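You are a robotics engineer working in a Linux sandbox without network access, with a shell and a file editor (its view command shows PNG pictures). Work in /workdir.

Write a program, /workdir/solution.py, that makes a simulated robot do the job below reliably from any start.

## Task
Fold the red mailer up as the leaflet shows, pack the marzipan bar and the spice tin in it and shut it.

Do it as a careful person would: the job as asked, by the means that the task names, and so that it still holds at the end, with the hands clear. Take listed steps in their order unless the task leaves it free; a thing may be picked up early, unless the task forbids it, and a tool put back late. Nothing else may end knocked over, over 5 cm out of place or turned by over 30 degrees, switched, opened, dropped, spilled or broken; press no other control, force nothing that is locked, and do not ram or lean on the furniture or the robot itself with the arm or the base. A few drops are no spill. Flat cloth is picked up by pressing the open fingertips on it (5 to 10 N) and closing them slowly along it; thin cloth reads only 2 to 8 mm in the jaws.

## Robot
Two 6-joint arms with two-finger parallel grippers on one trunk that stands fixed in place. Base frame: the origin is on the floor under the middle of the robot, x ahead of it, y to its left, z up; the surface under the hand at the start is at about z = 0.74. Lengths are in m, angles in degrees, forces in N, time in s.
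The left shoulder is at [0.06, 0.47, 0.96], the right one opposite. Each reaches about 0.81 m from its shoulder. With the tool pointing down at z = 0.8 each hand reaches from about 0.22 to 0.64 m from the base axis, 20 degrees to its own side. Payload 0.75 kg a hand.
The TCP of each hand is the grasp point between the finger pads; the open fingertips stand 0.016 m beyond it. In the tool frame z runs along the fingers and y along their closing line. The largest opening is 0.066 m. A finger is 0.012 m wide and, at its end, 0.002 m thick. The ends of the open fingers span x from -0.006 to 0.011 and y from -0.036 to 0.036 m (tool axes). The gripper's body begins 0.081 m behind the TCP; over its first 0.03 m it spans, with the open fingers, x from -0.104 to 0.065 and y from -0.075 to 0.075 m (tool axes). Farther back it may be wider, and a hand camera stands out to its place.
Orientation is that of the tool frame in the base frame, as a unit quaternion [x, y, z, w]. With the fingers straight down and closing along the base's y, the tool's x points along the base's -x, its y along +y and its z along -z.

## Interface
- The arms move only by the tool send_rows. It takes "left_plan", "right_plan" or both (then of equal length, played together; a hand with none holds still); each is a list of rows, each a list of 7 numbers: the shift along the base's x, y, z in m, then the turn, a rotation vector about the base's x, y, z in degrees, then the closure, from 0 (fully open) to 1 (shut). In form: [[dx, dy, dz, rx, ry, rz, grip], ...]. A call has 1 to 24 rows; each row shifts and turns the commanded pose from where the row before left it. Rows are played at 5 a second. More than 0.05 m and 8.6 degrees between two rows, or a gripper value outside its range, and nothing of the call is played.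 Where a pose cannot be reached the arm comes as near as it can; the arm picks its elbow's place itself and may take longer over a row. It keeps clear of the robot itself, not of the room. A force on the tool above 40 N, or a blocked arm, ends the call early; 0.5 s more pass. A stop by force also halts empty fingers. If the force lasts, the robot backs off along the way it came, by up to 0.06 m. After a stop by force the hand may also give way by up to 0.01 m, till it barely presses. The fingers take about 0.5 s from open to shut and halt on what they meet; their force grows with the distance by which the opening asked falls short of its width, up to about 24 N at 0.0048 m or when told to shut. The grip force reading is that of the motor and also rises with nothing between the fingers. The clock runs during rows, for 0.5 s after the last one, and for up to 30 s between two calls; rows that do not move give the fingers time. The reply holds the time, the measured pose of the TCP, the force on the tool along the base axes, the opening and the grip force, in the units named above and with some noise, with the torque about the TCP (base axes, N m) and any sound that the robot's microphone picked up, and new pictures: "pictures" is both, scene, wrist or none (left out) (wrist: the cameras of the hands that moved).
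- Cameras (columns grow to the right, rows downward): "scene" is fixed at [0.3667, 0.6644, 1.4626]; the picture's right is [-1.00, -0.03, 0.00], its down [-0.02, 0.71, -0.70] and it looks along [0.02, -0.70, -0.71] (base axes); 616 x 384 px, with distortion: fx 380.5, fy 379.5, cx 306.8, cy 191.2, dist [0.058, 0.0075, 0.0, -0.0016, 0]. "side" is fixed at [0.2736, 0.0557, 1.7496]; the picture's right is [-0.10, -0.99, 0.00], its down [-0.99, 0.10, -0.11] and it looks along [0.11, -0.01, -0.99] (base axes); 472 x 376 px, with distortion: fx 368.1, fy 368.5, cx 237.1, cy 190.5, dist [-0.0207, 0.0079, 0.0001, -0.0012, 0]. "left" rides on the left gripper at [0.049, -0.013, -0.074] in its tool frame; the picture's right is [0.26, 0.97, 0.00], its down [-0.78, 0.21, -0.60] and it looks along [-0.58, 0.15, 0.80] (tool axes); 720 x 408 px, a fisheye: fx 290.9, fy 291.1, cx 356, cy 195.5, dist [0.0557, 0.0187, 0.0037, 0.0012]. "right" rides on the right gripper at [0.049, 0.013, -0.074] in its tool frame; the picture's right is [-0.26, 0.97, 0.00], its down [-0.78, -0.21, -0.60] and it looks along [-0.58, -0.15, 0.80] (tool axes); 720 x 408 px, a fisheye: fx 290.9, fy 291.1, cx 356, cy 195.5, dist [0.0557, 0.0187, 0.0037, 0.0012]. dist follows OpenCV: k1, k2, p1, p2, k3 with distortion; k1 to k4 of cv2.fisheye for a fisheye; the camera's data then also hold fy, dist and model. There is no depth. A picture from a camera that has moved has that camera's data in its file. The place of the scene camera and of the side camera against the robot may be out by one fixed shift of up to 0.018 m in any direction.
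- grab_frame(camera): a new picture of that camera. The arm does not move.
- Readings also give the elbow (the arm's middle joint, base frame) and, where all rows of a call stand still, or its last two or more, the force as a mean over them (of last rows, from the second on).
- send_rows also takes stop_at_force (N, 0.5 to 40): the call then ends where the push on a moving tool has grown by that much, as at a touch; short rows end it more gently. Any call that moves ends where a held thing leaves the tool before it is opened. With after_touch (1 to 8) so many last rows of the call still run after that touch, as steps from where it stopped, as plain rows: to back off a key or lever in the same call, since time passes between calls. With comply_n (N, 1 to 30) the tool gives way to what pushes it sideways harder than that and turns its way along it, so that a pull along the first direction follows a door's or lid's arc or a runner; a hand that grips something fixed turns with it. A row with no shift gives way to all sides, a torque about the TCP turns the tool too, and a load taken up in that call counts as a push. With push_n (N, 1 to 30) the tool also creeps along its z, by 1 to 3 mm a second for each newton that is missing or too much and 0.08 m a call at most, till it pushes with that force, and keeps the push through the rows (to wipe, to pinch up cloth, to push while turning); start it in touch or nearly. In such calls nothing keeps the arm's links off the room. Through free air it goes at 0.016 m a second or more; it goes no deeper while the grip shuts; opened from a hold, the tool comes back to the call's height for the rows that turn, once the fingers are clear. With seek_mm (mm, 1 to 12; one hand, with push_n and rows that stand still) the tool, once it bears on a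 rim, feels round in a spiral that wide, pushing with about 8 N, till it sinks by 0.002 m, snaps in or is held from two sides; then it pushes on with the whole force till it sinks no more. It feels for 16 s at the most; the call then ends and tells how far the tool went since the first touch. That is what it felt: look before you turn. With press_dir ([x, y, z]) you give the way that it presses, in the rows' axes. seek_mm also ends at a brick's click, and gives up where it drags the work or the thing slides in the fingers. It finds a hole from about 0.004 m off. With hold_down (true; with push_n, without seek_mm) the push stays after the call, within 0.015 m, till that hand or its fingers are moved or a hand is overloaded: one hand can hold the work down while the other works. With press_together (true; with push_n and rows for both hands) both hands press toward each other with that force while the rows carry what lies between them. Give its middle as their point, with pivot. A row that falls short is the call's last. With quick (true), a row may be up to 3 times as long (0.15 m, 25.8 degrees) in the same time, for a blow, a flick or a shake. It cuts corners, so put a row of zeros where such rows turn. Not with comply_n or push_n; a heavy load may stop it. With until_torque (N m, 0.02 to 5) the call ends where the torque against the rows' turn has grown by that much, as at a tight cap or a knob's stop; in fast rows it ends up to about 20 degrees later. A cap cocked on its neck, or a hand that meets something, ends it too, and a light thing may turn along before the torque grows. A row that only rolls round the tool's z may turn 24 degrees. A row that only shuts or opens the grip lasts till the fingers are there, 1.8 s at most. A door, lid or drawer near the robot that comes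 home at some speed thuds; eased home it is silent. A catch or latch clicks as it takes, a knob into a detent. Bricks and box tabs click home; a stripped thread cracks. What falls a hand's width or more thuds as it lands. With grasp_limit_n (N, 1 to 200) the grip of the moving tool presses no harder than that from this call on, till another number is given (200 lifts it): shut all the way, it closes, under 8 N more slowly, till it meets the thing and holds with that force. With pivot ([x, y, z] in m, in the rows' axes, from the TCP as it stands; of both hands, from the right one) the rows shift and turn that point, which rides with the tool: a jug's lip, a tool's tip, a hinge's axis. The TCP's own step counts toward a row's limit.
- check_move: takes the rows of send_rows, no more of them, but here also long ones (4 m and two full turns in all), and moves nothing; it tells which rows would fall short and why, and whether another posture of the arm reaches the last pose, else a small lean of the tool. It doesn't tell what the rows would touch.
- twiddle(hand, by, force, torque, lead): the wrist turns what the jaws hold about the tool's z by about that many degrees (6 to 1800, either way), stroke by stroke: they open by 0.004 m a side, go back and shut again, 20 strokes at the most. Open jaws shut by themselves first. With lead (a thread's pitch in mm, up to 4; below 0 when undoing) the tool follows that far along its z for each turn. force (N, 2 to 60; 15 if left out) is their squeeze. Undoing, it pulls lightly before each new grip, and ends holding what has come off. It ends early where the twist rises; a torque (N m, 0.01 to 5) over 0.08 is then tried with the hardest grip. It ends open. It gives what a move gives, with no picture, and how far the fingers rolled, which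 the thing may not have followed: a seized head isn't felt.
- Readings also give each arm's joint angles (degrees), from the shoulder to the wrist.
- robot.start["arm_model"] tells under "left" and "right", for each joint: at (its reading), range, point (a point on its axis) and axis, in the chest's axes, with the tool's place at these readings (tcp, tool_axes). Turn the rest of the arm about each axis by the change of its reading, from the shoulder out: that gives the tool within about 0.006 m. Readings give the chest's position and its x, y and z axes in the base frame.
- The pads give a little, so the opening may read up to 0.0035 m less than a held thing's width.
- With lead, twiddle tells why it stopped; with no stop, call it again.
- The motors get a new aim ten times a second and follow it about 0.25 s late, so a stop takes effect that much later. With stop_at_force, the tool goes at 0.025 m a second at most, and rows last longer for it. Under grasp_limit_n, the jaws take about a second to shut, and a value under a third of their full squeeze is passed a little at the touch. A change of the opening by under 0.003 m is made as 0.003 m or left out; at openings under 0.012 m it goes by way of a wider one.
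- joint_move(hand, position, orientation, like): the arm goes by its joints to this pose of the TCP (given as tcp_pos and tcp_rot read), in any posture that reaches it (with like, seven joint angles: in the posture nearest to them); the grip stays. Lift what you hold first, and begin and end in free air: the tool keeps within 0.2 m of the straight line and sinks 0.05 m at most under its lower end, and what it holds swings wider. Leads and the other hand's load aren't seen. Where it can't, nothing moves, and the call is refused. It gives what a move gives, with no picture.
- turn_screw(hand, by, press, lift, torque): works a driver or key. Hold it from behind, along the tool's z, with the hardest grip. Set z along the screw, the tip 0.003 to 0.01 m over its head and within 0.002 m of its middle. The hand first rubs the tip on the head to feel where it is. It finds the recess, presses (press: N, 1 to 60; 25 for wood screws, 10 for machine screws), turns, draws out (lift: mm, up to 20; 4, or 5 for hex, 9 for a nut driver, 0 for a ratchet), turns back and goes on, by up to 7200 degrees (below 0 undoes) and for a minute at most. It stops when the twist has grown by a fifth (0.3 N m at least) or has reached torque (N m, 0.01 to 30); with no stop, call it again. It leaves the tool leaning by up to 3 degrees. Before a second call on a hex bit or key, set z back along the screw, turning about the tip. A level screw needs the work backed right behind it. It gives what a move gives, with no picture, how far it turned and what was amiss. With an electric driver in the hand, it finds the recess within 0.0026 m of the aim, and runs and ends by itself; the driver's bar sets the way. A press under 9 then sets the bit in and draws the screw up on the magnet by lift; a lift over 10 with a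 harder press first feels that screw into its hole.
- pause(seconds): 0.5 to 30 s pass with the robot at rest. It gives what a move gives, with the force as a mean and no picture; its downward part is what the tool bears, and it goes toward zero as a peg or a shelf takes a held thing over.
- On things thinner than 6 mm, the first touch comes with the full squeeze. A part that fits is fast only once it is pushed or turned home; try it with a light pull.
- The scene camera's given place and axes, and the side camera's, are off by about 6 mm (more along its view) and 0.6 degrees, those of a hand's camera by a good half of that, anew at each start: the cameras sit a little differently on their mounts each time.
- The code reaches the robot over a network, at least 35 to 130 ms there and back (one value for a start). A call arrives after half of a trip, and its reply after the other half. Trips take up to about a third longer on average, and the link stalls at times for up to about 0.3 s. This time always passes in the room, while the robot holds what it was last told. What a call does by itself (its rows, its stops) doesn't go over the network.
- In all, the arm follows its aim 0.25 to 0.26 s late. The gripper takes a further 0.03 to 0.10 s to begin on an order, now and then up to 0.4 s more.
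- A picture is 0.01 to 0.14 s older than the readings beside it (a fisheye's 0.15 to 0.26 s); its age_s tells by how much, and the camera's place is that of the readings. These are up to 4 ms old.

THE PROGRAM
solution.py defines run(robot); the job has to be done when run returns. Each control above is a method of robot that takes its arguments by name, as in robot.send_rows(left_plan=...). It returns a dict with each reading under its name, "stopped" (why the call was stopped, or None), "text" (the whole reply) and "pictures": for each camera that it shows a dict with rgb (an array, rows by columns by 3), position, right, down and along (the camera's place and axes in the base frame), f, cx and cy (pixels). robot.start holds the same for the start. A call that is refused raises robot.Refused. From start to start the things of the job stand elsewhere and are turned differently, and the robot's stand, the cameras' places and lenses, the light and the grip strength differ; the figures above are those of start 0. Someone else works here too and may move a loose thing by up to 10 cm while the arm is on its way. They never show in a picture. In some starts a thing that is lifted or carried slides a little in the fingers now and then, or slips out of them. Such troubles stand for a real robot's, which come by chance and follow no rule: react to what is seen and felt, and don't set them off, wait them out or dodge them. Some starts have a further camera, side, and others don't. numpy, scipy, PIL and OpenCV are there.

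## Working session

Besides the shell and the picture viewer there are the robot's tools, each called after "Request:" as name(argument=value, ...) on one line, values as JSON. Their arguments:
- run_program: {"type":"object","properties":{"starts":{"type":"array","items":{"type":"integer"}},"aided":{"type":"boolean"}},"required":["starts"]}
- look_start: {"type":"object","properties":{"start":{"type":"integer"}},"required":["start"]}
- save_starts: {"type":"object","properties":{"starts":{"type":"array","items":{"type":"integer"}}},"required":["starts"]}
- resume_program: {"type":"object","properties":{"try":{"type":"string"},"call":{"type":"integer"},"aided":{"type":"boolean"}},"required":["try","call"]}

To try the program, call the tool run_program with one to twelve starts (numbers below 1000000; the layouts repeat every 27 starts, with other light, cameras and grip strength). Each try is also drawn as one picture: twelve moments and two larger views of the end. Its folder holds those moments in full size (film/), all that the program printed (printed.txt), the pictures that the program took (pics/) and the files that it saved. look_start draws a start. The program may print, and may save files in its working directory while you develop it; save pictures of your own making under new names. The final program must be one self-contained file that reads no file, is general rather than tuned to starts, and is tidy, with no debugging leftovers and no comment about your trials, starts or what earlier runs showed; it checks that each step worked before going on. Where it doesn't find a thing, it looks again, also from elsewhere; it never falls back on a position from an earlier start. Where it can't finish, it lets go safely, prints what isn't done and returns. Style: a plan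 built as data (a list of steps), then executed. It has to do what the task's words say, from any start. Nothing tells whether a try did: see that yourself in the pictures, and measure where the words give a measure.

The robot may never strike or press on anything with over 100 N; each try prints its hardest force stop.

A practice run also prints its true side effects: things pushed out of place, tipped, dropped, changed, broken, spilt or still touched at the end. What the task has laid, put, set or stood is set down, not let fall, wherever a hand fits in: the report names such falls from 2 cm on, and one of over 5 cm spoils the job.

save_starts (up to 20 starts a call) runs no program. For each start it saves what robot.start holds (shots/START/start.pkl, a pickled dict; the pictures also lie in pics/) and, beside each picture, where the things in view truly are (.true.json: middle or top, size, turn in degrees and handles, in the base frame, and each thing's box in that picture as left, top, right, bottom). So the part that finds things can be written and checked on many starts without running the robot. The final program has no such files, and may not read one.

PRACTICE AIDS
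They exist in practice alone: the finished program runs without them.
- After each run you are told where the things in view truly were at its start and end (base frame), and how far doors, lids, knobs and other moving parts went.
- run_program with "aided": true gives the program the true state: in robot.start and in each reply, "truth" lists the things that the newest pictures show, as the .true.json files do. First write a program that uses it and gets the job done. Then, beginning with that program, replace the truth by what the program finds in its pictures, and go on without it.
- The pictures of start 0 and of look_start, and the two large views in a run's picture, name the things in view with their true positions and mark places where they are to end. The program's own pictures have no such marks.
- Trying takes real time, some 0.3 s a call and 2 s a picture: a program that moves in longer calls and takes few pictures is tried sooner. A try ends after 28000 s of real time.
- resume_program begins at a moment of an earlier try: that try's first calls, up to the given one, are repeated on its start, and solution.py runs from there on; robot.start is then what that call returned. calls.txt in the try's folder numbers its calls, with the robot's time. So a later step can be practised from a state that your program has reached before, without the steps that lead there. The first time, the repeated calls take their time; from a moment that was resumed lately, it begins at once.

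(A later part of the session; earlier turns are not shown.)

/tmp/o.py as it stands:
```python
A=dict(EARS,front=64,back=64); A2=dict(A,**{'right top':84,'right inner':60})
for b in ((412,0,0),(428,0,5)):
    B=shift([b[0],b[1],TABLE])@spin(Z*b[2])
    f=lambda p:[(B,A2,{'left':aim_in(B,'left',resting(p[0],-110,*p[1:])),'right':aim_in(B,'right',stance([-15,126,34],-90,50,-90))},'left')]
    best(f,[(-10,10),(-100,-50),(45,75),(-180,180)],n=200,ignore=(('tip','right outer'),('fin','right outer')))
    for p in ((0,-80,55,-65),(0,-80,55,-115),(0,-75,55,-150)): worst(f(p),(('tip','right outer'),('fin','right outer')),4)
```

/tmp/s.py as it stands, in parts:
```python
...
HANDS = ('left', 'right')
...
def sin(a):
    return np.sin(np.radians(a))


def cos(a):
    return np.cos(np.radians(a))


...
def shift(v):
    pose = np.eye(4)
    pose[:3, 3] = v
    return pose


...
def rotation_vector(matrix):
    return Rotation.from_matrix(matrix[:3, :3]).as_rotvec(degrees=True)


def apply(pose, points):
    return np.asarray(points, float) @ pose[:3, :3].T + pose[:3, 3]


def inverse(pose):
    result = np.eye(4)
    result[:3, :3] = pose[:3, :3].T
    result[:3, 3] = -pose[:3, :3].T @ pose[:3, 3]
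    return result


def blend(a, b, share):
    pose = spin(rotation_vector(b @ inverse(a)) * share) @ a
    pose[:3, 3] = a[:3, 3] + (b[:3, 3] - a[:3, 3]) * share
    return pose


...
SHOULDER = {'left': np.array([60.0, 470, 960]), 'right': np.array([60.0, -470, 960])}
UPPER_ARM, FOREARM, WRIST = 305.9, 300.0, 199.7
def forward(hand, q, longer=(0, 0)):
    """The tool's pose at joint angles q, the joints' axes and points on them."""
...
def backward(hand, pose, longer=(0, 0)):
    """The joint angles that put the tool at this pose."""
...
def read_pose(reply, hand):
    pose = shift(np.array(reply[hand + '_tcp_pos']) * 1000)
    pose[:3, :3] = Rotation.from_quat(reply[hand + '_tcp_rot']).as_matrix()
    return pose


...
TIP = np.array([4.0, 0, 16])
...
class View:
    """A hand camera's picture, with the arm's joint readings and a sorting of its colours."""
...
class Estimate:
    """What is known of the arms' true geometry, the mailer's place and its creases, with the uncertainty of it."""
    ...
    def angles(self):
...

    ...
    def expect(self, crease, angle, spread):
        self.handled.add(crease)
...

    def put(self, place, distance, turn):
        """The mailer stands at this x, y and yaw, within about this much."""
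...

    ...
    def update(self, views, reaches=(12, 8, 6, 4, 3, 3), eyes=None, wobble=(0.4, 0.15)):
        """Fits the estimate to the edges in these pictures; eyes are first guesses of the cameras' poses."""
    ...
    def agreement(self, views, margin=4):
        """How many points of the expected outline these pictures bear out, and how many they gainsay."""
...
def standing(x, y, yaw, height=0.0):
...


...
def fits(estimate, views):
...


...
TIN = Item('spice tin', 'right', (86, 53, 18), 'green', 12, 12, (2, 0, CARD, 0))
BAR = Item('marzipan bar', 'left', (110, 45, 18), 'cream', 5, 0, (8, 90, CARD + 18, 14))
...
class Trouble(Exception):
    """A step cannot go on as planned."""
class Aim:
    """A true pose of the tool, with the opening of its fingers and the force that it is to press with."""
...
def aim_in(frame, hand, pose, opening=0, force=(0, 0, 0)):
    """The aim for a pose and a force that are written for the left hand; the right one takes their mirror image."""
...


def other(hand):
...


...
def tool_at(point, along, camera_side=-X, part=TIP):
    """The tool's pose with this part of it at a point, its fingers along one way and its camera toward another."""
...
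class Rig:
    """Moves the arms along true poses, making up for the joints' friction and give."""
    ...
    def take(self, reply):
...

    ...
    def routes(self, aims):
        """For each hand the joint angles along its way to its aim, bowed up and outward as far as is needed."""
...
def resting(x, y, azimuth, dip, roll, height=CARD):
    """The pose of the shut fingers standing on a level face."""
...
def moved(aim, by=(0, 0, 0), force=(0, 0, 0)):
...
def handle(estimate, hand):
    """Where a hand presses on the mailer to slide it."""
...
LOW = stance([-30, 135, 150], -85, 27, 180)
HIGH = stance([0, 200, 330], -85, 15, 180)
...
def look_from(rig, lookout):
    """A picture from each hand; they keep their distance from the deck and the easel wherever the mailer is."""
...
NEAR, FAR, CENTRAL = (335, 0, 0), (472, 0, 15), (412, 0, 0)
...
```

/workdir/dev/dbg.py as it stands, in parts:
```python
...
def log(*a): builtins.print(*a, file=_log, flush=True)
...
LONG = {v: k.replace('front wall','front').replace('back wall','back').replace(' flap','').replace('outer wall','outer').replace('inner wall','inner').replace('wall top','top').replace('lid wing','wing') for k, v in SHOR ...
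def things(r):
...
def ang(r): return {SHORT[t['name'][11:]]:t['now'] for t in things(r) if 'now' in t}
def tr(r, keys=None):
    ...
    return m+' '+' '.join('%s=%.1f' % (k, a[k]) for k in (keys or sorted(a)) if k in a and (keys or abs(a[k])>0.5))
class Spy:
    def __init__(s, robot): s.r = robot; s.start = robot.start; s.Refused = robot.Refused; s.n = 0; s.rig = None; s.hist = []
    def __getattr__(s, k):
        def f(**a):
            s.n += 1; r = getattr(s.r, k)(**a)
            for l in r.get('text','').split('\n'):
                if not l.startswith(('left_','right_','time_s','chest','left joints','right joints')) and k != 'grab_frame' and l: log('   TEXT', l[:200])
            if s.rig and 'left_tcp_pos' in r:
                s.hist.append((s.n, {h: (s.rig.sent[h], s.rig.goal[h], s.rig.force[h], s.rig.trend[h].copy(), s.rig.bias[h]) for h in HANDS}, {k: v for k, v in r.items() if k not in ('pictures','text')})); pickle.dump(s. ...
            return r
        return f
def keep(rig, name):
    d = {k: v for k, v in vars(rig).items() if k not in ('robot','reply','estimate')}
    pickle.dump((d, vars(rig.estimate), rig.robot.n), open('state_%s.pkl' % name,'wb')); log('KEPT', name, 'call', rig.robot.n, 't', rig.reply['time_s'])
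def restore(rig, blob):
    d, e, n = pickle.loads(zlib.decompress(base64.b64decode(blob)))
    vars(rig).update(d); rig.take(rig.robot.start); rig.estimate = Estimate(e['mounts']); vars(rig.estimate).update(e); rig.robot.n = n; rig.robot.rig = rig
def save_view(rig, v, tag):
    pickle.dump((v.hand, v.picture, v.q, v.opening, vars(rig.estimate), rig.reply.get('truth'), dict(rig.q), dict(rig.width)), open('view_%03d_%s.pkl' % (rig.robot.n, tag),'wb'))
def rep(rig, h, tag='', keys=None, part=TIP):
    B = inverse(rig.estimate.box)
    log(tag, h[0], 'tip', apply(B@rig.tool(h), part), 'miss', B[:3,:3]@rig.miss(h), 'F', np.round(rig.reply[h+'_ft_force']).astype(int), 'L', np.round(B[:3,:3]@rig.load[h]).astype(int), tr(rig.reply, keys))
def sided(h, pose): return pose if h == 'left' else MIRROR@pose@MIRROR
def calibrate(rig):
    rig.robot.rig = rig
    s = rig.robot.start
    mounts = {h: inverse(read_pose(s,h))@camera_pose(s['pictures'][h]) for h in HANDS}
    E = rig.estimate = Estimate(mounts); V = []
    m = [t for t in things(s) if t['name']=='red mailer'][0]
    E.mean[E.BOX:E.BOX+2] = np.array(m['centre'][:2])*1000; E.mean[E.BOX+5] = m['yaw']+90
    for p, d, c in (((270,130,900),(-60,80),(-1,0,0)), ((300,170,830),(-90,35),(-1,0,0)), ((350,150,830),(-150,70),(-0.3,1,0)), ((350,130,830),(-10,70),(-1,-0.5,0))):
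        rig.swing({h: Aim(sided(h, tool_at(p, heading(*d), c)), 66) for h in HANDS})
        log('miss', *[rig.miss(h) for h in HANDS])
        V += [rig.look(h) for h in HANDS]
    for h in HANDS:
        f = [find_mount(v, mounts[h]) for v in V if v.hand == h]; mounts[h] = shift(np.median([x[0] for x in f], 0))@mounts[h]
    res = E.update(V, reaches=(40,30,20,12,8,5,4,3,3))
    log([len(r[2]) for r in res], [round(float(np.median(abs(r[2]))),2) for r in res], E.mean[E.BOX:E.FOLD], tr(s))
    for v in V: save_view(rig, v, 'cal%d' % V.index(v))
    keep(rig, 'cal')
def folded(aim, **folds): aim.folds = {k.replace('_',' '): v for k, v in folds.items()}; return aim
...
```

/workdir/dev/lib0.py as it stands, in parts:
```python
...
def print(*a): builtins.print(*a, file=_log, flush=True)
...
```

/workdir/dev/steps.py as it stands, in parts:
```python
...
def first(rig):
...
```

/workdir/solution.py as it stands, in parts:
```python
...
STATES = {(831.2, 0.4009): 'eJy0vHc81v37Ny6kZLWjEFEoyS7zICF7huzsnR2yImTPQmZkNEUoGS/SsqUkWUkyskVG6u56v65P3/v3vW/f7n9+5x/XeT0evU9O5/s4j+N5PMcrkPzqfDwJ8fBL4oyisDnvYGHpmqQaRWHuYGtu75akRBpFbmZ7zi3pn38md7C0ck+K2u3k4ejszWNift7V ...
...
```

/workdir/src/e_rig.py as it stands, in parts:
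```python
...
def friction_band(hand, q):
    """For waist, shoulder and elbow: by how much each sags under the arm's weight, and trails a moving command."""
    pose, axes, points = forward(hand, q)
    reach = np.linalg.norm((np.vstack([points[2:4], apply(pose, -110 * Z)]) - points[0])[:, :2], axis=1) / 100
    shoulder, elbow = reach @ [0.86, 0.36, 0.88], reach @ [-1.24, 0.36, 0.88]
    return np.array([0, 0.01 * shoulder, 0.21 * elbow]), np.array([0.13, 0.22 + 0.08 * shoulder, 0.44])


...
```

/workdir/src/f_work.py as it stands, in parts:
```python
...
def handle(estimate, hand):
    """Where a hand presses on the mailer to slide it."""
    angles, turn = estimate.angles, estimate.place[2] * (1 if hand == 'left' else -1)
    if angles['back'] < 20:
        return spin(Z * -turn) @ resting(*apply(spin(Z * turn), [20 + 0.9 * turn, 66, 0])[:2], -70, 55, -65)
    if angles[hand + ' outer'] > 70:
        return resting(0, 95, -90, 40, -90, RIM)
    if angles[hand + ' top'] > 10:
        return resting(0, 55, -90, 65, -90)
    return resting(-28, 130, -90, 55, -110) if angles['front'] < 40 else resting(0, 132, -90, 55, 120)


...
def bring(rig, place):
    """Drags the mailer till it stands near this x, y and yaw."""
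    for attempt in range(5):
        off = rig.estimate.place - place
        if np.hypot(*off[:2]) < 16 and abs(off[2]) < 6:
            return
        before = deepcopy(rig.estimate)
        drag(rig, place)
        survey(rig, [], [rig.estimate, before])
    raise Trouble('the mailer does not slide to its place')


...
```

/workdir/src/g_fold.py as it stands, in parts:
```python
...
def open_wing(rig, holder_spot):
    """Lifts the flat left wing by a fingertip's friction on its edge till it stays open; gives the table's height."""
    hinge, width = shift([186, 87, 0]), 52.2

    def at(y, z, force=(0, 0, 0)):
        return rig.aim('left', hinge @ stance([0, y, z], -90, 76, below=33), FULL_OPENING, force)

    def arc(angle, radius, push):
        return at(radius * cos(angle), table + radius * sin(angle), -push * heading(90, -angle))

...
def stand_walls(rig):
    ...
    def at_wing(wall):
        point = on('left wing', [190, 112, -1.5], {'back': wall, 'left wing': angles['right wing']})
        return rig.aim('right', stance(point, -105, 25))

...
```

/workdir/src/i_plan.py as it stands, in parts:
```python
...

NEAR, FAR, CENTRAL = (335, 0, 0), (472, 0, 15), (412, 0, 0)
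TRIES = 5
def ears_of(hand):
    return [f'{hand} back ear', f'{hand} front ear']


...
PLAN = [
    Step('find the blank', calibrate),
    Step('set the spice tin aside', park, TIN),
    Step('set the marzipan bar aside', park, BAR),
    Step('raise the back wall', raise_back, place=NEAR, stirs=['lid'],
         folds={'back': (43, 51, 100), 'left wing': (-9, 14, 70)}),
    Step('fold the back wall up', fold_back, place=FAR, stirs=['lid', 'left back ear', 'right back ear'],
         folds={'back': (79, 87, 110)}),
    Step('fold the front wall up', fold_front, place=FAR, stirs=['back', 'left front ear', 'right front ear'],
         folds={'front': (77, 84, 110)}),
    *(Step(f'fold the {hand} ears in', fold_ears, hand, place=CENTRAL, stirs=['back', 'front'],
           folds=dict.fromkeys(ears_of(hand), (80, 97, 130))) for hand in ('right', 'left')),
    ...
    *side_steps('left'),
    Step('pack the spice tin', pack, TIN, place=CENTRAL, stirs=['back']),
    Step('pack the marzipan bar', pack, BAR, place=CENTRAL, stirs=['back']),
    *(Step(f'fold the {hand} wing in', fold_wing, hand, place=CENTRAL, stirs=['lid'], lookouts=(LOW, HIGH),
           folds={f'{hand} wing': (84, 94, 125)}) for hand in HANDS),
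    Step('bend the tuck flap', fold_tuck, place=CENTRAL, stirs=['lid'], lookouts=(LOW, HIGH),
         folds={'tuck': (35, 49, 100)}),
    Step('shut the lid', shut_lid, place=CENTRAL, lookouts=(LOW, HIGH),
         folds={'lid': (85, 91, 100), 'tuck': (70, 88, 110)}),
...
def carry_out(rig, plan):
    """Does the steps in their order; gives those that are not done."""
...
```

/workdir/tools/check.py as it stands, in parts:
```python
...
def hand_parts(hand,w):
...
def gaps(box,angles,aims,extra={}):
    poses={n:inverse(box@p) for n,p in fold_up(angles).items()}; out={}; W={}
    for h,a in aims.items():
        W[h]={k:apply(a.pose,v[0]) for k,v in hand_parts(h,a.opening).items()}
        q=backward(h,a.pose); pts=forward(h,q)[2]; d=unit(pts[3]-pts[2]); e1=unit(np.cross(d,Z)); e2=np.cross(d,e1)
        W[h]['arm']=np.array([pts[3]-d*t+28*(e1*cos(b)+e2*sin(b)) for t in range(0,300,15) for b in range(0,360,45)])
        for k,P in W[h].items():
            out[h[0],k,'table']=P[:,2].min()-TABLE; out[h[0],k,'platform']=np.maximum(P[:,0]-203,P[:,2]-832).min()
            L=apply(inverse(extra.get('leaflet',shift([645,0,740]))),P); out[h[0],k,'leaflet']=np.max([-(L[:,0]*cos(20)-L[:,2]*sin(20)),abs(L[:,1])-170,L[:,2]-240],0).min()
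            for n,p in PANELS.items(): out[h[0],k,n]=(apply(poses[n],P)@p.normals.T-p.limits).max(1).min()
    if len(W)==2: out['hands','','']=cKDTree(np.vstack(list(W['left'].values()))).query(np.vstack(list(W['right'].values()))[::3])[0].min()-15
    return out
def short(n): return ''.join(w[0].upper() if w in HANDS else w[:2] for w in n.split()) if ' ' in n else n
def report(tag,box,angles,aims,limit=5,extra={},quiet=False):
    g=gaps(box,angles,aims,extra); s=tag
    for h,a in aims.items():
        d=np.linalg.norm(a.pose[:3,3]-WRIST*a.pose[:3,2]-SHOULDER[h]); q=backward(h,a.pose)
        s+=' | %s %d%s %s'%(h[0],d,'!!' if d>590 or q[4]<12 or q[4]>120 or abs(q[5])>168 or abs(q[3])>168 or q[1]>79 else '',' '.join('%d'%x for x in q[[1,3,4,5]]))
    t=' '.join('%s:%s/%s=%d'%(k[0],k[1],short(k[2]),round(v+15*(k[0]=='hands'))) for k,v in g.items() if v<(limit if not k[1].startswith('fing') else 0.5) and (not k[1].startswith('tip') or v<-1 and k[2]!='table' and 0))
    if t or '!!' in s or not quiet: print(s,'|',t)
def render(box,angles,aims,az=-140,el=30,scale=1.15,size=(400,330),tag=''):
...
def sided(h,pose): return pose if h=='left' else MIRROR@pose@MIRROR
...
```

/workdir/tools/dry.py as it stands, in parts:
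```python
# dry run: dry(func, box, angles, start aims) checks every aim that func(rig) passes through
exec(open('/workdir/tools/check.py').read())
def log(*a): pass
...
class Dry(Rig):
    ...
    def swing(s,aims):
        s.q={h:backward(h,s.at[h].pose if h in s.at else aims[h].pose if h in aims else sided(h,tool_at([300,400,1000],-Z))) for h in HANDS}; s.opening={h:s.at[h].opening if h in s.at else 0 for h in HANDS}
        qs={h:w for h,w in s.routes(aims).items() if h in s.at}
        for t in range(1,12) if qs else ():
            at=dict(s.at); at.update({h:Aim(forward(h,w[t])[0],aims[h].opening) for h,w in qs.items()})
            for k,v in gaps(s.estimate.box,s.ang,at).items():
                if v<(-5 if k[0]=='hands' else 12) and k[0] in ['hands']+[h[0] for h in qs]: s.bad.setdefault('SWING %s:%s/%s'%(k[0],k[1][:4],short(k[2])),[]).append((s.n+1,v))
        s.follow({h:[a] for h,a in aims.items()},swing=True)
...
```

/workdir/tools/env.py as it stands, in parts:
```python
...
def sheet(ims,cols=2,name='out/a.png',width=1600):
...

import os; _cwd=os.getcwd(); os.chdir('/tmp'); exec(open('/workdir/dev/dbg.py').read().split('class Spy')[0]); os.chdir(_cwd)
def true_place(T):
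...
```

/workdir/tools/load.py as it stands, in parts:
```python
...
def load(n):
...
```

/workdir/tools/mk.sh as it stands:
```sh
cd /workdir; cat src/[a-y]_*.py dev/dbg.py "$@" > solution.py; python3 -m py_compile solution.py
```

```bash
cd /workdir; cat > tools/dry2.py <<'E'
# dry run of the real skills: dry(func, args, box, angles)
exec(open('/workdir/tools/check.py').read())
_on=on; _last={}
def on(panel,point,angles):
    global _last
    _last={k:v for k,v in angles.items()} if len(angles)<8 else {}
    return _on(panel,point,angles)
_fold_up=fold_up
_moved=moved
class Dry(Rig):
    def __init__(s, box, angles):
        s.estimate=E=Estimate({}); E.put(box,1,1); s.ang=dict(angles); s.at={}; s.n=0; s.load={h:np.zeros(3) for h in HANDS}; s.force=dict(s.load)
        for k,v in angles.items(): E.expect(k,v,1)
        s.width={h:0 for h in HANDS}; s.moments=[]; s.bad={}; s.tags={}; s.holder=None; s.clicks=0; s.trail={h:[] for h in HANDS}; s.slide=None
        E.update=lambda *a:0; E.agreement=lambda *a:(99,0); s.box0=E.box
    def aim(s,hand,pose,opening=0,force=(0,0,0)):
        global _last
        a=Rig.aim(s,hand,pose,opening,force); a.folds={k.replace('left',hand):v for k,v in _last.items()}; _last={}; return a
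    def aimed(s,h): return s.at[h]
    def tool(s,h): return s.at[h].pose if h in s.at else sided(h,tool_at([300,400,1000],-Z))
    def miss(s,h): return np.zeros(3)
    settle=learn=look=call=lambda *a,**k: None
    def swing(s,aims):
        s.q={h:backward(h,s.at[h].pose if h in s.at else aims[h].pose if h in aims else s.tool(h)) for h in HANDS}; s.opening={h:s.at[h].opening if h in s.at else 0 for h in HANDS}
        s.ang=s.estimate.angles
        qs={h:w for h,w in s.routes(aims).items() if h in s.at}
        for t in range(1,12) if qs else ():
            at=dict(s.at); at.update({h:Aim(forward(h,w[t])[0],aims[h].opening) for h,w in qs.items()})
            for k,v in gaps(s.estimate.box,s.ang,at).items():
                if v<(-5 if k[0]=='hands' else 8) and k[0] in ['hands']+[h[0] for h in qs]: s.bad.setdefault('SWING %s:%s/%s'%(k[0],k[1][:4],short(k[2])),[]).append((s.n+1,v))
        s.follow({h:[Aim(a.pose,a.opening)] for h,a in aims.items()},swing=True)
    def grip(s,h,w,**k): a=s.at[h]; s.follow({h:[Aim(a.pose,w or getattr(s,'thick',0))]}); return s.width[h]
    def drive(s,paths,*a,**k): s.follow(paths,drive=True)
    def follow(s,paths,*a,**kw):
        box=s.estimate.box
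        for i in range(max(map(len,paths.values()))):
            old={} if kw.get('swing') else dict(s.at)
            for h,p in paths.items():
                s.at[h]=p[min(i,len(p)-1)]
                for k,v in getattr(s.at[h],'folds',{}).items(): s.ang[k]=max(v,min(s.ang.get(k,0),s.rest.get(k.split()[-1],0))) if not kw.get('drive') else max(v,min(s.ang.get(k,0),s.rest.get(k.split()[-1],0)))
                if s.at[h].opening==0 and hasattr(s,'thick'): s.at[h]=Aim(s.at[h].pose,s.thick)
                s.width[h]=s.at[h].opening
            if s.slide is not None and kw.get('drive'):
                sh=min(1,(i+1)/4); box=standing(*s.estimate.place+(s.slide-s.estimate.place)*sh**np.array([.7,.7,1]))
            s.n+=1; s.moments.append((box,dict(s.ang),dict(s.at)))
            tag='%d%s'%(s.n,''.join('/%d'%v for h in paths for v in getattr(s.at[h],'folds',{}).values()))
            for k,v in gaps(*s.moments[-1]).items():
                if s.only and k[2] not in('platform','leaflet',''): continue
                if v<(-1 if k[1][:3]=='tip' and k[2]=='table' else -9 if k[1][:3]=='tip' else -2 if k[1][:3]=='fin' else 6 if k[2] in('platform','leaflet') else -5 if k[0]=='hands' else 3): s.bad.setdefault('%s:%s/%s'%(k[0],k[1][:4],short(k[2])),[]).append((s.n,v))
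            for h,pose in [(h,blend(old.get(h,a).pose@shift(TIP),a.pose@shift(TIP),t)@shift(-TIP)) for h,a in s.at.items() for t in (.2,.4,.6,.8,1)]:
                q=backward(h,pose); d=np.linalg.norm(pose[:3,3]-WRIST*pose[:3,2]-SHOULDER[h])
                for k,v,bad in (('reach',d,d>592),('bend',q[4],q[4]<12 or q[4]>120),('roll4',q[3],abs(q[3])>167),('roll6',q[5],abs(q[5])>167),('shoulder',q[1],q[1]>77)):
                    if bad: s.bad.setdefault(h[0]+':'+k,[]).append((s.n,v))
            s.tags[s.n]=tag
def tell(r,head=''):
    out=[]
    for k,v in r.bad.items():
        rows=sorted({n for n,_ in v}); runs=[[rows[0]]]
        for n in rows[1:]:
            if n==runs[-1][-1]+1: runs[-1].append(n)
            else: runs.append([n])
        out.append('%s %.0f..%.0f @%s'%(k,min(x for _,x in v),max(x for _,x in v),','.join((r.tags[u[0]] if not r.only else str(u[0]))+('-%d'%u[-1] if len(u)>1 else '') for u in runs[:3])))
    if out or not r.only: print(head,' | '.join(out))
def dry(func,args=(),box=(412,0,0),angles={},after={},lookouts=None,only=False,show=(),az=150,el=30,cols=4,rest={},**kw):
    r=Dry(box,angles); r.only=only; r.rest=dict(dict(back=50,front=0,ear=92,wing=0),**rest); vars(r).update(kw)
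    for l in (lookouts or [LOW])[-1:]: look_from(r,l)
    func(r,*args)
    for k,v in after.items(): r.estimate.expect(k,v,1)
    for l in lookouts or [LOW]: look_from(r,l)
    tell(r,'%s%s %s:'%(func.__name__,[a for a in args if isinstance(a,str)],tuple(int(v) for v in box)))
    if show: sheet([render(*r.moments[i-1],az=az,el=el,tag=str(i)) for i in show],cols)
    return r
HALF={'back':51,'left wing':14}; BACK=dict(HALF,back=87); W=dict(HALF,back=72,front=83); EARSR=dict(W,**{'right back ear':97,'right front ear':97},back=70,front=71)
EARS=dict(EARSR,**{'left back ear':97,'left front ear':97})
def side(h,o,t,i): return {h+' outer':o,h+' top':t,h+' inner':i}
def locked(h): return dict(side(h,90,82,98),**{h+' back ear':90,h+' front ear':90},back=88,front=88)
LIFTR=dict(EARS,**side('right',14,24,4)); KNEER=dict(EARS,**side('right',10,63,2)); UP=dict(KNEER,back=88,front=85); RIGHT=dict(UP,**locked('right'))
LIFTL=dict(RIGHT,**side('left',14,24,4)); KNEEL=dict(RIGHT,**side('left',10,63,2)); TRAY=dict(RIGHT,**locked('left')); WL=dict(TRAY,**{'left wing':94}); WINGS=dict(WL,**{'right wing':94}); TUCK=dict(WINGS,tuck=49); SHUT=dict(TUCK,lid=91,tuck=88)
ALL=[(raise_back,(),NEAR,{},HALF,None),(fold_back,(),FAR,HALF,BACK,None),(fold_front,(),FAR,BACK,W,None),(fold_ears,('right',),CENTRAL,W,EARSR,None),(fold_ears,('left',),CENTRAL,EARSR,EARS,None),
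 (lift_side,('right',),CENTRAL,EARS,LIFTR,None),(bend_knee,('right',),CENTRAL,LIFTR,KNEER,None),(stand_walls,(),CENTRAL,KNEER,UP,None),(roll_side,('right',),CENTRAL,UP,RIGHT,None),
 (lift_side,('left',),CENTRAL,RIGHT,LIFTL,None),(bend_knee,('left',),CENTRAL,LIFTL,KNEEL,None),(roll_side,('left',),CENTRAL,KNEEL,TRAY,None),
 (fold_wing,('left',),CENTRAL,TRAY,WL,[LOW,HIGH]),(fold_wing,('right',),CENTRAL,WL,WINGS,[LOW,HIGH]),(fold_tuck,(),CENTRAL,WINGS,TUCK,[LOW,HIGH]),(shut_lid,(),CENTRAL,TUCK,SHUT,[LOW,HIGH])]
_lock=lock_side
def lock_side(*a):
    with suppress(Trouble): _lock(*a)
exec(sys.argv[1])
E
time python3 tools/dry2.py "
for f,a,p,b,c,l in ALL: dry(f,a,p,b,c,l)" 2>&1 | cut -c1-700
```

```text
raise_back[] (335, 0, 0): 
fold_back[] (472, 0, 15): 
fold_front[] (472, 0, 15): l:base/tuck -1..-1 @5-8 | l:rail/tuck -1..-1 @5-8 | l:base/lid -1..-0 @6-7 | hands:/ -6..-6 @10 | l:eye/Lwi 0..2 @12-36
fold_ears['right'] (412, 0, 0): 
fold_ears['left'] (412, 0, 0): 
lift_side['right'] (412, 0, 0): l:base/tuck -1..-1 @6-7
bend_knee['right'] (412, 0, 0): 
stand_walls[] (412, 0, 0): l:rail/Lwi 1..1 @14/91/0
roll_side['right'] (412, 0, 0): 
lift_side['left'] (412, 0, 0): r:base/tuck -1..-1 @5-8 | r:rail/tuck -1..2 @5-8 | r:base/lid 2..2 @6-7 | r:rail/lid 2..2 @12-28
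bend_knee['left'] (412, 0, 0): r:rail/lid 2..2 @6-24
roll_side['left'] (412, 0, 0): l:d405/Lwi 1..1 @28-42,48-62,68-83
fold_wing['left'] (412, 0, 0): 
fold_wing['right'] (412, 0, 0): 
fold_tuck[] (412, 0, 0): 
shut_lid[] (412, 0, 0): 
real	0m52.195s
user	0m51.168s
sys	0m0.504s
```

```bash
cd /workdir; (python3 tools/dry2.py "
for f,a,p,b,c,l in ALL:
  for d in ((11,11,6),(-11,-11,6),(11,-11,-6),(-11,11,-6)): dry(f,a,np.add(p,d),b,c,l,only=True)" 2>&1 | cut -c1-300) > /tmp/o1 &
python3 tools/dry2.py "
for b in ((294,-50,36),(294,60,-36),(294,60,36),(368,60,36),(368,-50,-36),(368,-50,36),(270,90,20),(420,-100,30)): dry(drag,(np.array(NEAR),),b,{},{},slide=np.array(NEAR))
dry(drag,(np.array(FAR),),NEAR,HALF,slide=np.array(FAR))
dry(drag,(np.array(FAR),),NEAR,dict(HALF,back=44),slide=np.array(FAR))
dry(drag,(np.array(FAR),),(440,10,5),BACK,slide=np.array(FAR))
dry(drag,(np.array(CENTRAL),),FAR,W,slide=np.array(CENTRAL))
for A in (EARS,LIFTR,KNEER,RIGHT,KNEEL,TRAY,WINGS): dry(drag,(np.array(CENTRAL),),(430,15,7),A,slide=np.array(CENTRAL))
for l in (ASIDE,HIGH):
  for p,A in ((NEAR,HALF),(FAR,W),(CENTRAL,TRAY)): dry(lambda r:0,(),p,A,lookouts=[LOW,l,LOW])
" 2>&1 | cut -c1-400; wait; cat /tmp/o1
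```

```text
drag[] (294, -50, 36): l:bend 7..12 @2-12 | r:bend 10..12 @12-18
drag[] (294, 60, -36): r:bend 6..12 @2-12 | l:bend 10..12 @12-18
drag[] (294, 60, 36): r:bend 8..11 @2-18
drag[] (368, 60, 36): r:bend 10..12 @11-18
drag[] (368, -50, -36): l:bend 10..12 @11-18
drag[] (368, -50, 36): r:bend 10..12 @13-18
drag[] (270, 90, 20): r:bend 6..12 @2-18 | l:eye/platform -3..-1 @3-9 | r:eye/platform 6..6 @5-9
drag[] (420, -100, 30): r:bend 11..12 @13-18
drag[] (335, 0, 0): 
drag[] (335, 0, 0): 
drag[] (440, 10, 5): 
drag[] (472, 0, 15): 
drag[] (430, 15, 7): 
drag[] (430, 15, 7): SWING r:tip-/Rfrea 1..7 @2,19 | SWING r:fing/Rfrea 6..8 @2,19 | SWING r:d405/Rwi -1..6 @2,19 | r:d405/lid -1..-1 @2-18 | r:d405/Rwi -1..-1 @2-18 | r:base/Rbaea -0..2 @5-17 | r:d405/tuck 2..2 @18 | SWING r:d405/lid 1..1 @19
drag[] (430, 15, 7): SWING r:tip-/Rfrea 1..7 @2,19 | SWING r:fing/Rfrea 6..8 @2,19 | SWING r:d405/Rwi -1..6 @2,19 | r:d405/lid -1..-1 @2-18 | r:d405/Rwi -1..-1 @2-18 | r:base/Rbaea -0..2 @5-17 | r:rail/Rin 1..3 @10-17 | r:d405/tuck 2..2 @18 | SWING r:d405/lid 1..1 @19 | SWING r:fing/Rin 7..7 @19
drag[] (430, 15, 7): 
drag[] (430, 15, 7): SWING l:fing/Lwi -1..7 @2 | SWING l:base/Lwi -1..7 @2 | SWING l:rail/tuck 3..6 @2 | SWING l:rail/lid 6..6 @2 | SWING l:rail/Lwi 3..3 @2 | l:d405/lid -1..0 @2-18 | l:d405/Lwi -1..-1 @2-18 | l:base/Lbaea 2..3 @5-12 | l:rail/Lin 1..3 @10-17 | l:base/Lfrea 3..3 @13-17 | SWING l:tip+/Lfrea -1..7 @19 | SWING l:fing/Lfrea 5..5 @19 | SWING l:d405/Lwi -1..-1 @19
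drag[] (430, 15, 7): 
drag[] (430, 15, 7): SWING l:tip-/Lwi -1..7 @19 | SWING l:fing/Lwi -0..8 @19 | SWING r:tip+/Rwi 7..7 @19
<lambda>[] (335, 0, 0): 
<lambda>[] (472, 0, 15): l:bend 11..11 @3
<lambda>[] (412, 0, 0): 
<lambda>[] (335, 0, 0): 
<lambda>[] (472, 0, 15): 
<lambda>[] (412, 0, 0): 
raise_back[] (346, -11, -6): l:reach 597..609 @2-24 | l:shoulder 77..86 @10-24 | r:bend 10..11 @28
raise_back[] (324, 11, -6): r:rail/platform -16..-9 @28-52 | r:bend 8..11 @28 | r:roll4 168..172 @28-52 | r:eye/platform 1..5 @29-51 | r:wris/platform -0..2 @29-51 | SWING r:rail/platform 1..1 @53
fold_back[] (461, 11, 9): r:rail/platform -0..-0 @23-47
fold_front[] (483, 11, 21): hands:/ -6..-6 @10
fold_front[] (461, -11, 21): hands:/ -6..-6 @10
fold_front[] (483, -11, 9): SWING hands:/ -10..-10 @2 | hands:/ -6..-6 @10
fold_front[] (461, 11, 9): SWING hands:/ -6..-6 @2 | hands:/ -6..-6 @10
fold_ears['right'] (423, -11, -6): r:d405/platform 3..3 @23
fold_ears['right'] (401, 11, -6): r:d405/platform -17..-17 @23
fold_ears['left'] (423, 11, 6): l:d405/platform -1..-1 @23
fold_ears['left'] (401, -11, 6): l:d405/platform -20..-20 @23
bend_knee['right'] (423, -11, -6): l:shoulder 77..77 @8-24
stand_walls[] (423, 11, 6): r:reach 596..611 @10-12 | r:shoulder 77..90 @10-12 | r:d405/leaflet -5..-5 @11
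stand_walls[] (401, -11, 6): l:roll6 -169..-167 @2-27
roll_side['right'] (401, -11, 6): l:roll6 -169..-167 @2-22
bend_knee['left'] (423, 11, 6): r:shoulder 77..77 @8-24
roll_side['left'] (401, 11, -6): r:roll6 167..169 @2-22
fold_tuck[] (423, 11, 6): r:reach 602..611 @2-11
shut_lid[] (423, 11, 6): r:reach 594..606 @2-10 | r:shoulder 77..86 @2-10
shut_lid[] (401, 11, -6): r:roll4 168..170 @18-19
```

```bash
cd /workdir; cat > /tmp/g.py <<'E'
def margin_at(moms,B0,place):
    T=standing(*place)@inverse(B0); worst=(99,'')
    for h,a,P in moms:
        pose=T@a; q=backward(h,pose); d=np.linalg.norm(pose[:3,3]-WRIST*pose[:3,2]-SHOULDER[h]); W=apply(pose,P)
        L=W-[645,0,740]
        worst=min(worst,((594-d),'reach'),((78-q[1])*3,'sh'),((q[4]-6)*2,'bend'),((172-max(abs(q[3]),abs(q[5])))*2,'roll'),(np.maximum(W[:,0]-203,W[:,2]-832).min()-2,'deck'),(np.max([-(L[:,0]*cos(20)-L[:,2]*sin(20)),abs(L[:,1])-170,L[:,2]-240],0).min()-3,'easel'))
    return worst
_tell=tell; tell=lambda *a:0
for f,a,p,b,c,l in ALL[int(sys.argv[2])::2]:
    r=dry(f,a,p,b,c,l,only=True); n=len(l or [1]); seen={}
    for box,ang_,at in r.moments[1:-n]:
        for h,aim in at.items(): seen[h,tuple(np.round(aim.pose[:3].ravel(),1))]=(h,aim.pose,np.vstack([v[1].reshape(-1,3) for k,v in hand_parts(h,aim.opening).items()]))
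    moms=list(seen.values()); B0=standing(*p)
    def robust(pl): return min(margin_at(moms,B0,np.add(pl,d)) for d in ((8,8,4),(-8,-8,4),(8,-8,-4),(-8,8,-4),(8,-8,4),(-8,8,4),(8,8,-4),(-8,-8,-4)))
    best=(robust(p),tuple(p)); first=best
    for it in range(8):
        c2=max((robust(np.add(best[1],d)),tuple(np.add(best[1],d))) for d in ((6,0,0),(-6,0,0),(0,8,0),(0,-8,0),(0,0,2),(0,0,-2),(5,0,2),(5,0,-2),(-5,0,2),(-5,0,-2)))
        if c2[0][0]<=best[0][0]+0.3 or best[0][0]>8: break
        best=c2
    print(f.__name__,a,'nominal %.0f %s; robust %.0f %s'%(*margin_at(moms,B0,p),*first[0]),'-> best',[int(v) for v in best[1]],'%.0f %s'%best[0],flush=True)
E
python3 tools/dry2.py "exec(open('/tmp/g.py').read())" 0 > /tmp/o1 2>&1 & python3 tools/dry2.py "exec(open('/tmp/g.py').read())" 1; wait; cat /tmp/o1
```

```text
fold_back () nominal 12 deck; robust 2 deck -> best [482, 0, 19] 14 deck
fold_ears ('right',) nominal 15 deck; robust -8 deck -> best [417, 0, 4] 12 deck
lift_side ('right',) nominal 30 sh; robust 22 sh -> best [412, 0, 0] 22 sh
stand_walls () nominal 23 easel; robust -4 sh -> best [407, 0, -2] 14 bend
lift_side ('left',) nominal 30 sh; robust 22 sh -> best [412, 0, 0] 22 sh
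roll_side ('left',) nominal 31 bend; robust 16 roll -> best [412, 0, 0] 16 roll
fold_wing ('right',) nominal 31 bend; robust 20 sh -> best [412, 0, 0] 20 sh
shut_lid () nominal 38 reach; robust 4 reach -> best [406, 0, 0] 9 reach
raise_back () nominal 10 deck; robust -9 deck -> best [345, 0, 6] 12 reach
fold_front () nominal 20 deck; robust 11 deck -> best [472, 0, 15] 11 deck
fold_ears ('left',) nominal 11 deck; robust -12 deck -> best [422, 0, -4] 10 sh
bend_knee ('right',) nominal 14 sh; robust 2 sh -> best [412, 8, 0] 8 sh
roll_side ('right',) nominal 31 bend; robust 16 roll -> best [412, 0, 0] 16 roll
bend_knee ('left',) nominal 14 sh; robust 2 sh -> best [412, -8, 0] 8 sh
fold_wing ('left',) nominal 31 bend; robust 20 sh -> best [412, 0, 0] 20 sh
fold_tuck () nominal 13 reach; robust -8 reach -> best [402, 0, -4] 10 reach
```

```bash
cd /workdir; cat > /tmp/g.py <<'E'
def scenes(p,h,states):
    out=[]
    for A in states:
        for pl in ((412,0,0),(428,12,5),(400,-12,-5)):
            E=Estimate({}); E.put(pl,1,1)
            for k,v in A.items(): E.expect(k,v,1)
            o=aim_in(E.box,other(h),handle(E,other(h))); a=aim_in(E.box,h,resting(*p))
            out.append((E.box,A,{h:a,other(h):o},h))
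    out.append((E.box,A,{h:moved(a,40*Z),other(h):moved(o,40*Z)},h))
    return out
k=int(sys.argv[2])
for seed in (0,1):
    best(lambda p: scenes(p,'right',[LIFTR,UP])[::2]+scenes(p,'left',[KNEEL])[:1],((-25,25),(30,70),(-130,-40),(45,85),(-180,180)),n=160,seed=seed+2*k)
E
python3 tools/dry2.py "exec(open('/tmp/g.py').read())" 0 > /tmp/o1 2>&1 & python3 tools/dry2.py "exec(open('/tmp/g.py').read())" 1; wait; cat /tmp/o1; python3 tools/dry2.py "
dry(fold_front,(),(478,0,17),BACK,W,only=True)
r=dry(fold_ears,('right',),(401,11,-6),W,EARSR,only=True); print([(i+1,apply(inverse(m[0])@m[2]['right'].pose,TIP).round()) for i,m in enumerate(r.moments) if 20<i<25])"
```

```text
[-12, 31, -77, 85, 104] 3.5 10.0 (2, ('r', 'eye', 'lid'))
[-13, 34, -99, 85, 82] 3.3 9.3 (2, ('r', 'eye', 'lid'))
[-4, 30, -52, 80, 123] 3.8 10.2 (2, ('r', 'eye', 'lid'))
[-11, 31, -74, 85, 104] 3.7 9.7 (2, ('r', 'eye', 'lid'))
fold_front[] (478, 0, 17): hands:/ -6..-6 @10
fold_ears['right'] (401, 11, -6): r:d405/platform -17..-17 @23
[(22, array([-84.0, -176.0, 72.0])), (23, array([-84.0, -131.0, 20.0])), (24, array([-44.0, -131.0, 24.0])), (25, array([-28.0, -119.0, 25.0]))]
```

```bash
cd /workdir; python3 - <<'E'
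def sub(f,a,b,n=1):
    s=open(f).read(); assert s.count(a)==n,(f,a,s.count(a)); open(f,'w').write(s.replace(a,b))
sub('src/f_work.py','resting(0, 55, -90, 65, -90)','resting(-12, 36, -80, 83, 100)')
sub('src/f_work.py','np.hypot(*off[:2]) < 16 and abs(off[2]) < 6','abs(off[0]) < 11 and abs(off[1]) < 14 and abs(off[2]) < 4.5')
f='src/i_plan.py'
sub(f,'NEAR, FAR, CENTRAL = (335, 0, 0), (472, 0, 15), (412, 0, 0)','NEAR, FAR, MIDWAY, CENTRAL, LAST = (345, 0, 6), (478, 0, 17), (421, 0, 0), (413, 0, 0), (404, 0, -2)')
sub(f,"fold_ears, hand, place=CENTRAL","fold_ears, hand, place=MIDWAY")
sub(f,"fold_tuck, place=CENTRAL","fold_tuck, place=LAST")
sub(f,"shut_lid, place=CENTRAL","shut_lid, place=LAST")
sub(f,"pack, TIN, place=CENTRAL,","pack, TIN,")
sub(f,"pack, BAR, place=CENTRAL,","pack, BAR,")
sub(f,"fold_wing, hand, place=CENTRAL,","fold_wing, hand, place=LAST,")
E
cp dev/dbg.py dev/dbg_old.py
python3 - <<'E'
head=open('/workdir/dev/dbg_old.py').read().split('class Spy')[0]
open('/workdir/dev/dbg.py','w').write(head+'''class Spy:
    def __init__(s, robot): s.r = robot; s.start = robot.start; s.Refused = robot.Refused; s.n = 0; s.rig = None; s.f = open('hist.pkl','wb'); s.step = ''; s.last = robot.start; s.known = {}
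    def __getattr__(s, k):
        def f(**a):
            try: r = getattr(s.r, k)(**a)
            except s.Refused as e: log('   REFUSED', k, str(e)[:300]); raise
            s.n += 1; fr = sys._getframe(1); where = []
            while fr and fr.f_code.co_name != 'attempt': where.append('%s:%d' % (fr.f_code.co_name, fr.f_lineno)); fr = fr.f_back
            for l in r.get('text','').split('\\n'):
                if not l.startswith(('left_','right_','time_s','chest','left joints','right joints')) and k != 'grab_frame' and l: log('   TEXT', s.n, l[:200])
            if r.get('truth'): s.last = r
            s.known.update({t['name']: t for t in things(r)})
            if s.rig and 'left_tcp_pos' in r:
                g = s.rig; B = inverse(g.estimate.box)
                tips = {h: (apply(B@g.estimate.tool(h, backward(h, read_pose(r, h))), TIP), apply(B@g.aimed(h).pose, TIP)) for h in HANDS}
                pickle.dump((s.n, k, s.step, where[::-1], tips, g.estimate.place, {h: (g.sent[h], g.goal[h], g.force[h], g.load[h], g.bias[h]) for h in HANDS}, {k: v for k, v in r.items() if k not in ('pictures','text')}), s.f); s.f.flush()
            return r
        return f
import sys
def keep(rig, index):
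    d = {k: v for k, v in vars(rig).items() if k not in ('robot','reply','estimate')}
    pickle.dump((d, vars(rig.estimate), rig.robot.n, index, rig.reply['time_s'], rig.reply['left_tcp_pos'][0]), open('state_%04d.pkl' % rig.robot.n,'wb'))
def off_truth(rig, keys=()):
    E = rig.estimate; r = rig.robot.last; m = [t for t in things(r) if t['name']=='red mailer']; A = {LONG[k]: v for k, v in ang(r).items()}; B = {v: k for k, v in LONG.items()}
    s = 'place %s' % E.place
    if m: s += ' err %s t%s' % (E.place-[m[0]['centre'][0]*1000, m[0]['centre'][1]*1000, m[0]['yaw']+90], m[0]['tilt'])
    return s+' '+' '.join('%s=%.0f/%s' % (B[k], v, '%.0f' % A[k] if k in A else '?') for k, v in E.angles.items() if k in keys or k.replace('top','outer').replace('inner','outer') in keys or abs(v-A.get(k, v)) > 7)
_look = Rig.look
def look(rig, hand):
    v = _look(rig, hand); v.n = rig.robot.n; return v
Rig.look = look
def dump(rig, tag, views, *rest):
    pickle.dump(([(v.hand, v.n, {k: x for k, x in v.picture.items() if k != 'rgb'}, v.q, v.opening) for v in views], [vars(x) if isinstance(x, Estimate) else x for x in rest], rig.robot.last.get('truth')), open('%s_%04d.pkl' % (tag, rig.robot.n),'wb'))
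RIG = [None]
_attempt, _survey, _fitted, _press_down, _approach, _find_item, _find_held, _renew, _calibrated = attempt, survey, fitted, press_down, approach, find_item, find_held, Rig.renew, calibrated
def attempt(rig, step):
    index = PLAN.index(step); rig.robot.step = step.name
    if index >= STOP: raise SystemExit
    keep(rig, index); log('STEP', index, step.name, 'call', rig.robot.n, 't', rig.reply['time_s'])
    amiss = _attempt(rig, step)
    if amiss: log('  AMISS', amiss)
    return amiss
def survey(rig, creases, guesses, lookouts=(LOW,)):
    _survey(rig, creases, guesses, lookouts); log('  survey', rig.robot.n, off_truth(rig, creases))
def fitted(estimate, views, creases, starts):
    found = _fitted(estimate, views, creases, starts); ok = fits(found, views)
    dump(RIG[0], 'fit' if ok else 'nofit', views, estimate, found, creases, starts)
    b, g = found.agreement(views)
    if not ok or g > 0.08*b: log('    fit', ok, b, g, found.place)
    return found
def calibrated(estimate, views):
    for i, v in enumerate(views): v.n = RIG[0].robot.n-10+3*(i//2)+i % 2
    found = _calibrated(estimate, views); dump(RIG[0], 'cal', views, estimate, found); old = RIG[0].estimate; RIG[0].estimate = found
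    log('  cal', [tuple(map(int, found.agreement([v]))) for v in views], off_truth(RIG[0])); RIG[0].estimate = old; return found
def press_down(rig, spots, force):
    try: _press_down(rig, spots, force)
    finally:
        if any(abs(rig.miss(h)).max() > 4 for h in spots): log('    pressed', rig.robot.n, *[(h[0], rig.miss(h)) for h in spots])
def approach(rig, aims):
    rig.swing(aims); views = [rig.look(hand) for hand in aims]; b, g = rig.estimate.agreement(views, 12); dump(rig, 'app', views, rig.estimate)
    if g > 10: log('    approach', rig.robot.n, b, g)
    if g > max(25, b): raise Trouble('the mailer is not where it was')
    return views
def find_item(estimate, views, item, height=0.0):
    p = _find_item(estimate, views, item, height); rig = RIG[0]; t = rig.robot.known.get(item.name); dump(rig, 'item', views, estimate, item.name, height); d = ''
    if t and p is not None: d = p-[t['centre'][0]*1000, t['centre'][1]*1000, t['yaw']]; d[2] = (d[2]+90) % 180-90
    log('    item', rig.robot.n, item.name[:5], p, 'err', d, '' if not t or t['tilt'] < 3 else 'tilt %s' % t['tilt']); return p
def find_held(estimate, view, item, grasp):
    g = _find_held(estimate, view, item, grasp); rig = RIG[0]; t = rig.robot.known.get(item.name); dump(rig, 'held', [view], estimate, item.name, grasp); d = ''
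    if t: d = apply(estimate.tool(view.hand, view.q)@inverse(g), [0,0,9])-np.array(t['centre'])*1000
    log('    held', rig.robot.n, 'w %.1f' % rig.width[item.hand], apply(g, TIP), rotation_vector(g@inverse(grasp)), 'err', d, t and t['tilt']); return g
def renew(rig, hand):
    before = rig.q[hand]-rig.goal[hand]; _renew(rig, hand); log('    renew', rig.robot.n, hand, before, '->', rig.q[hand]-rig.goal[hand])
Rig.renew = renew
_run = run; STOP = 99; STATES = {}
def run(robot):
    spy = Spy(robot)
    if robot.start['time_s'] < 1:
        global Rig
        class Rig(Rig):
            def __init__(s, r): super().__init__(r); spy.rig = RIG[0] = s
        with suppress(SystemExit): _run(spy)
    else:
        t, p = robot.start['time_s'], robot.start['left_tcp_pos'][0]
        d, e, spy.n, index = pickle.loads(zlib.decompress(base64.b64decode(STATES[min(STATES, key=lambda k: abs(k[0]-t)+abs(k[1]-p)*100)])))[:4]
        rig = spy.rig = RIG[0] = Rig.__new__(Rig); vars(rig).update(d); rig.robot = spy; rig.take(robot.start); rig.estimate = Estimate(e['mounts']); vars(rig.estimate).update(e)
        with suppress(SystemExit): log('LEFT OVER', [s.name for s in carry_out(rig, PLAN[START if 'START' in globals() else index:])])
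    log('END', spy.n, RIG[0].reply['time_s'], tr(spy.last))
''')
E
cat > tools/st.py <<'E'
# usage: st.py RUN:call ... -> dev/st.py with STATES
import sys,pickle,zlib,base64,glob
out={}
for a in sys.argv[1:]:
    r,n=a.split(':'); d=glob.glob('/workdir/runs/'+r+'*')[0]; raw=open(f'{d}/state_{int(n):04d}.pkl','rb').read(); s=pickle.loads(raw)
    out[s[4:6]]=base64.b64encode(zlib.compress(raw)).decode(); print(d.split('/')[-1],'call',s[2],'step',s[3],'t',s[4])
open('/workdir/dev/st.py','w').write('STATES = %r\n'%out)
E
cat > tools/h.py <<'E'
# h.py RUN a b keys hands
import pickle,sys,glob
exec(open('/workdir/tools/env.py').read())
np.set_printoptions(formatter={'float':lambda v:'%.0f'%v})
a,b=int(sys.argv[2]),int(sys.argv[3]); keys=sys.argv[4].split(',') if len(sys.argv)>4 else None; hs=sys.argv[5] if len(sys.argv)>5 else 'lr'
for n,k,step,where,tips,place,c,r in history(sys.argv[1]):
    if a<=n<=b and k!='grab_frame': print(n,'>'.join(w for w in where if w.split(':')[0] not in('call','send','_attempt','attempt'))[:44],*['%s%s m%s w%.0f'%(h[0],tips[h][0],tips[h][0]-tips[h][1],r[h+'_gripper_width']*1000) for h in HANDS if h[0] in hs],tr(r,keys))
E
cat >> tools/env.py <<'E'
def folder(run): return sorted(glob.glob('/workdir/runs/'+run+'*'))[-1] if run[-1]=='_' or '_' not in run else '/workdir/runs/'+run.replace('_','_start')
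def history(run):
    f=open(folder(run)+'/hist.pkl','rb')
    while True:
        try: yield pickle.load(f)
        except EOFError: return
def est(e): E=Estimate(e['mounts']); vars(E).update(e); return E
def dumped(f):
    vs,rest,truth=pickle.load(open(f,'rb')); rest=[est(x) if isinstance(x,dict) and 'mounts' in x else x for x in rest]; d=os.path.dirname(f)
    return [View(h,dict(p,rgb=cv2.imread(glob.glob(f'{d}/pics/*{n:03d}_{h}.png')[0])[...,::-1].copy()),q,w,rest[0].mounts[h]) for h,n,p,q,w in vs],rest,truth
E
echo "STOP = 4" > dev/o.py; tools/mk.sh dev/o.py
```

```text
bash: tools/mk.sh: Permission denied
```

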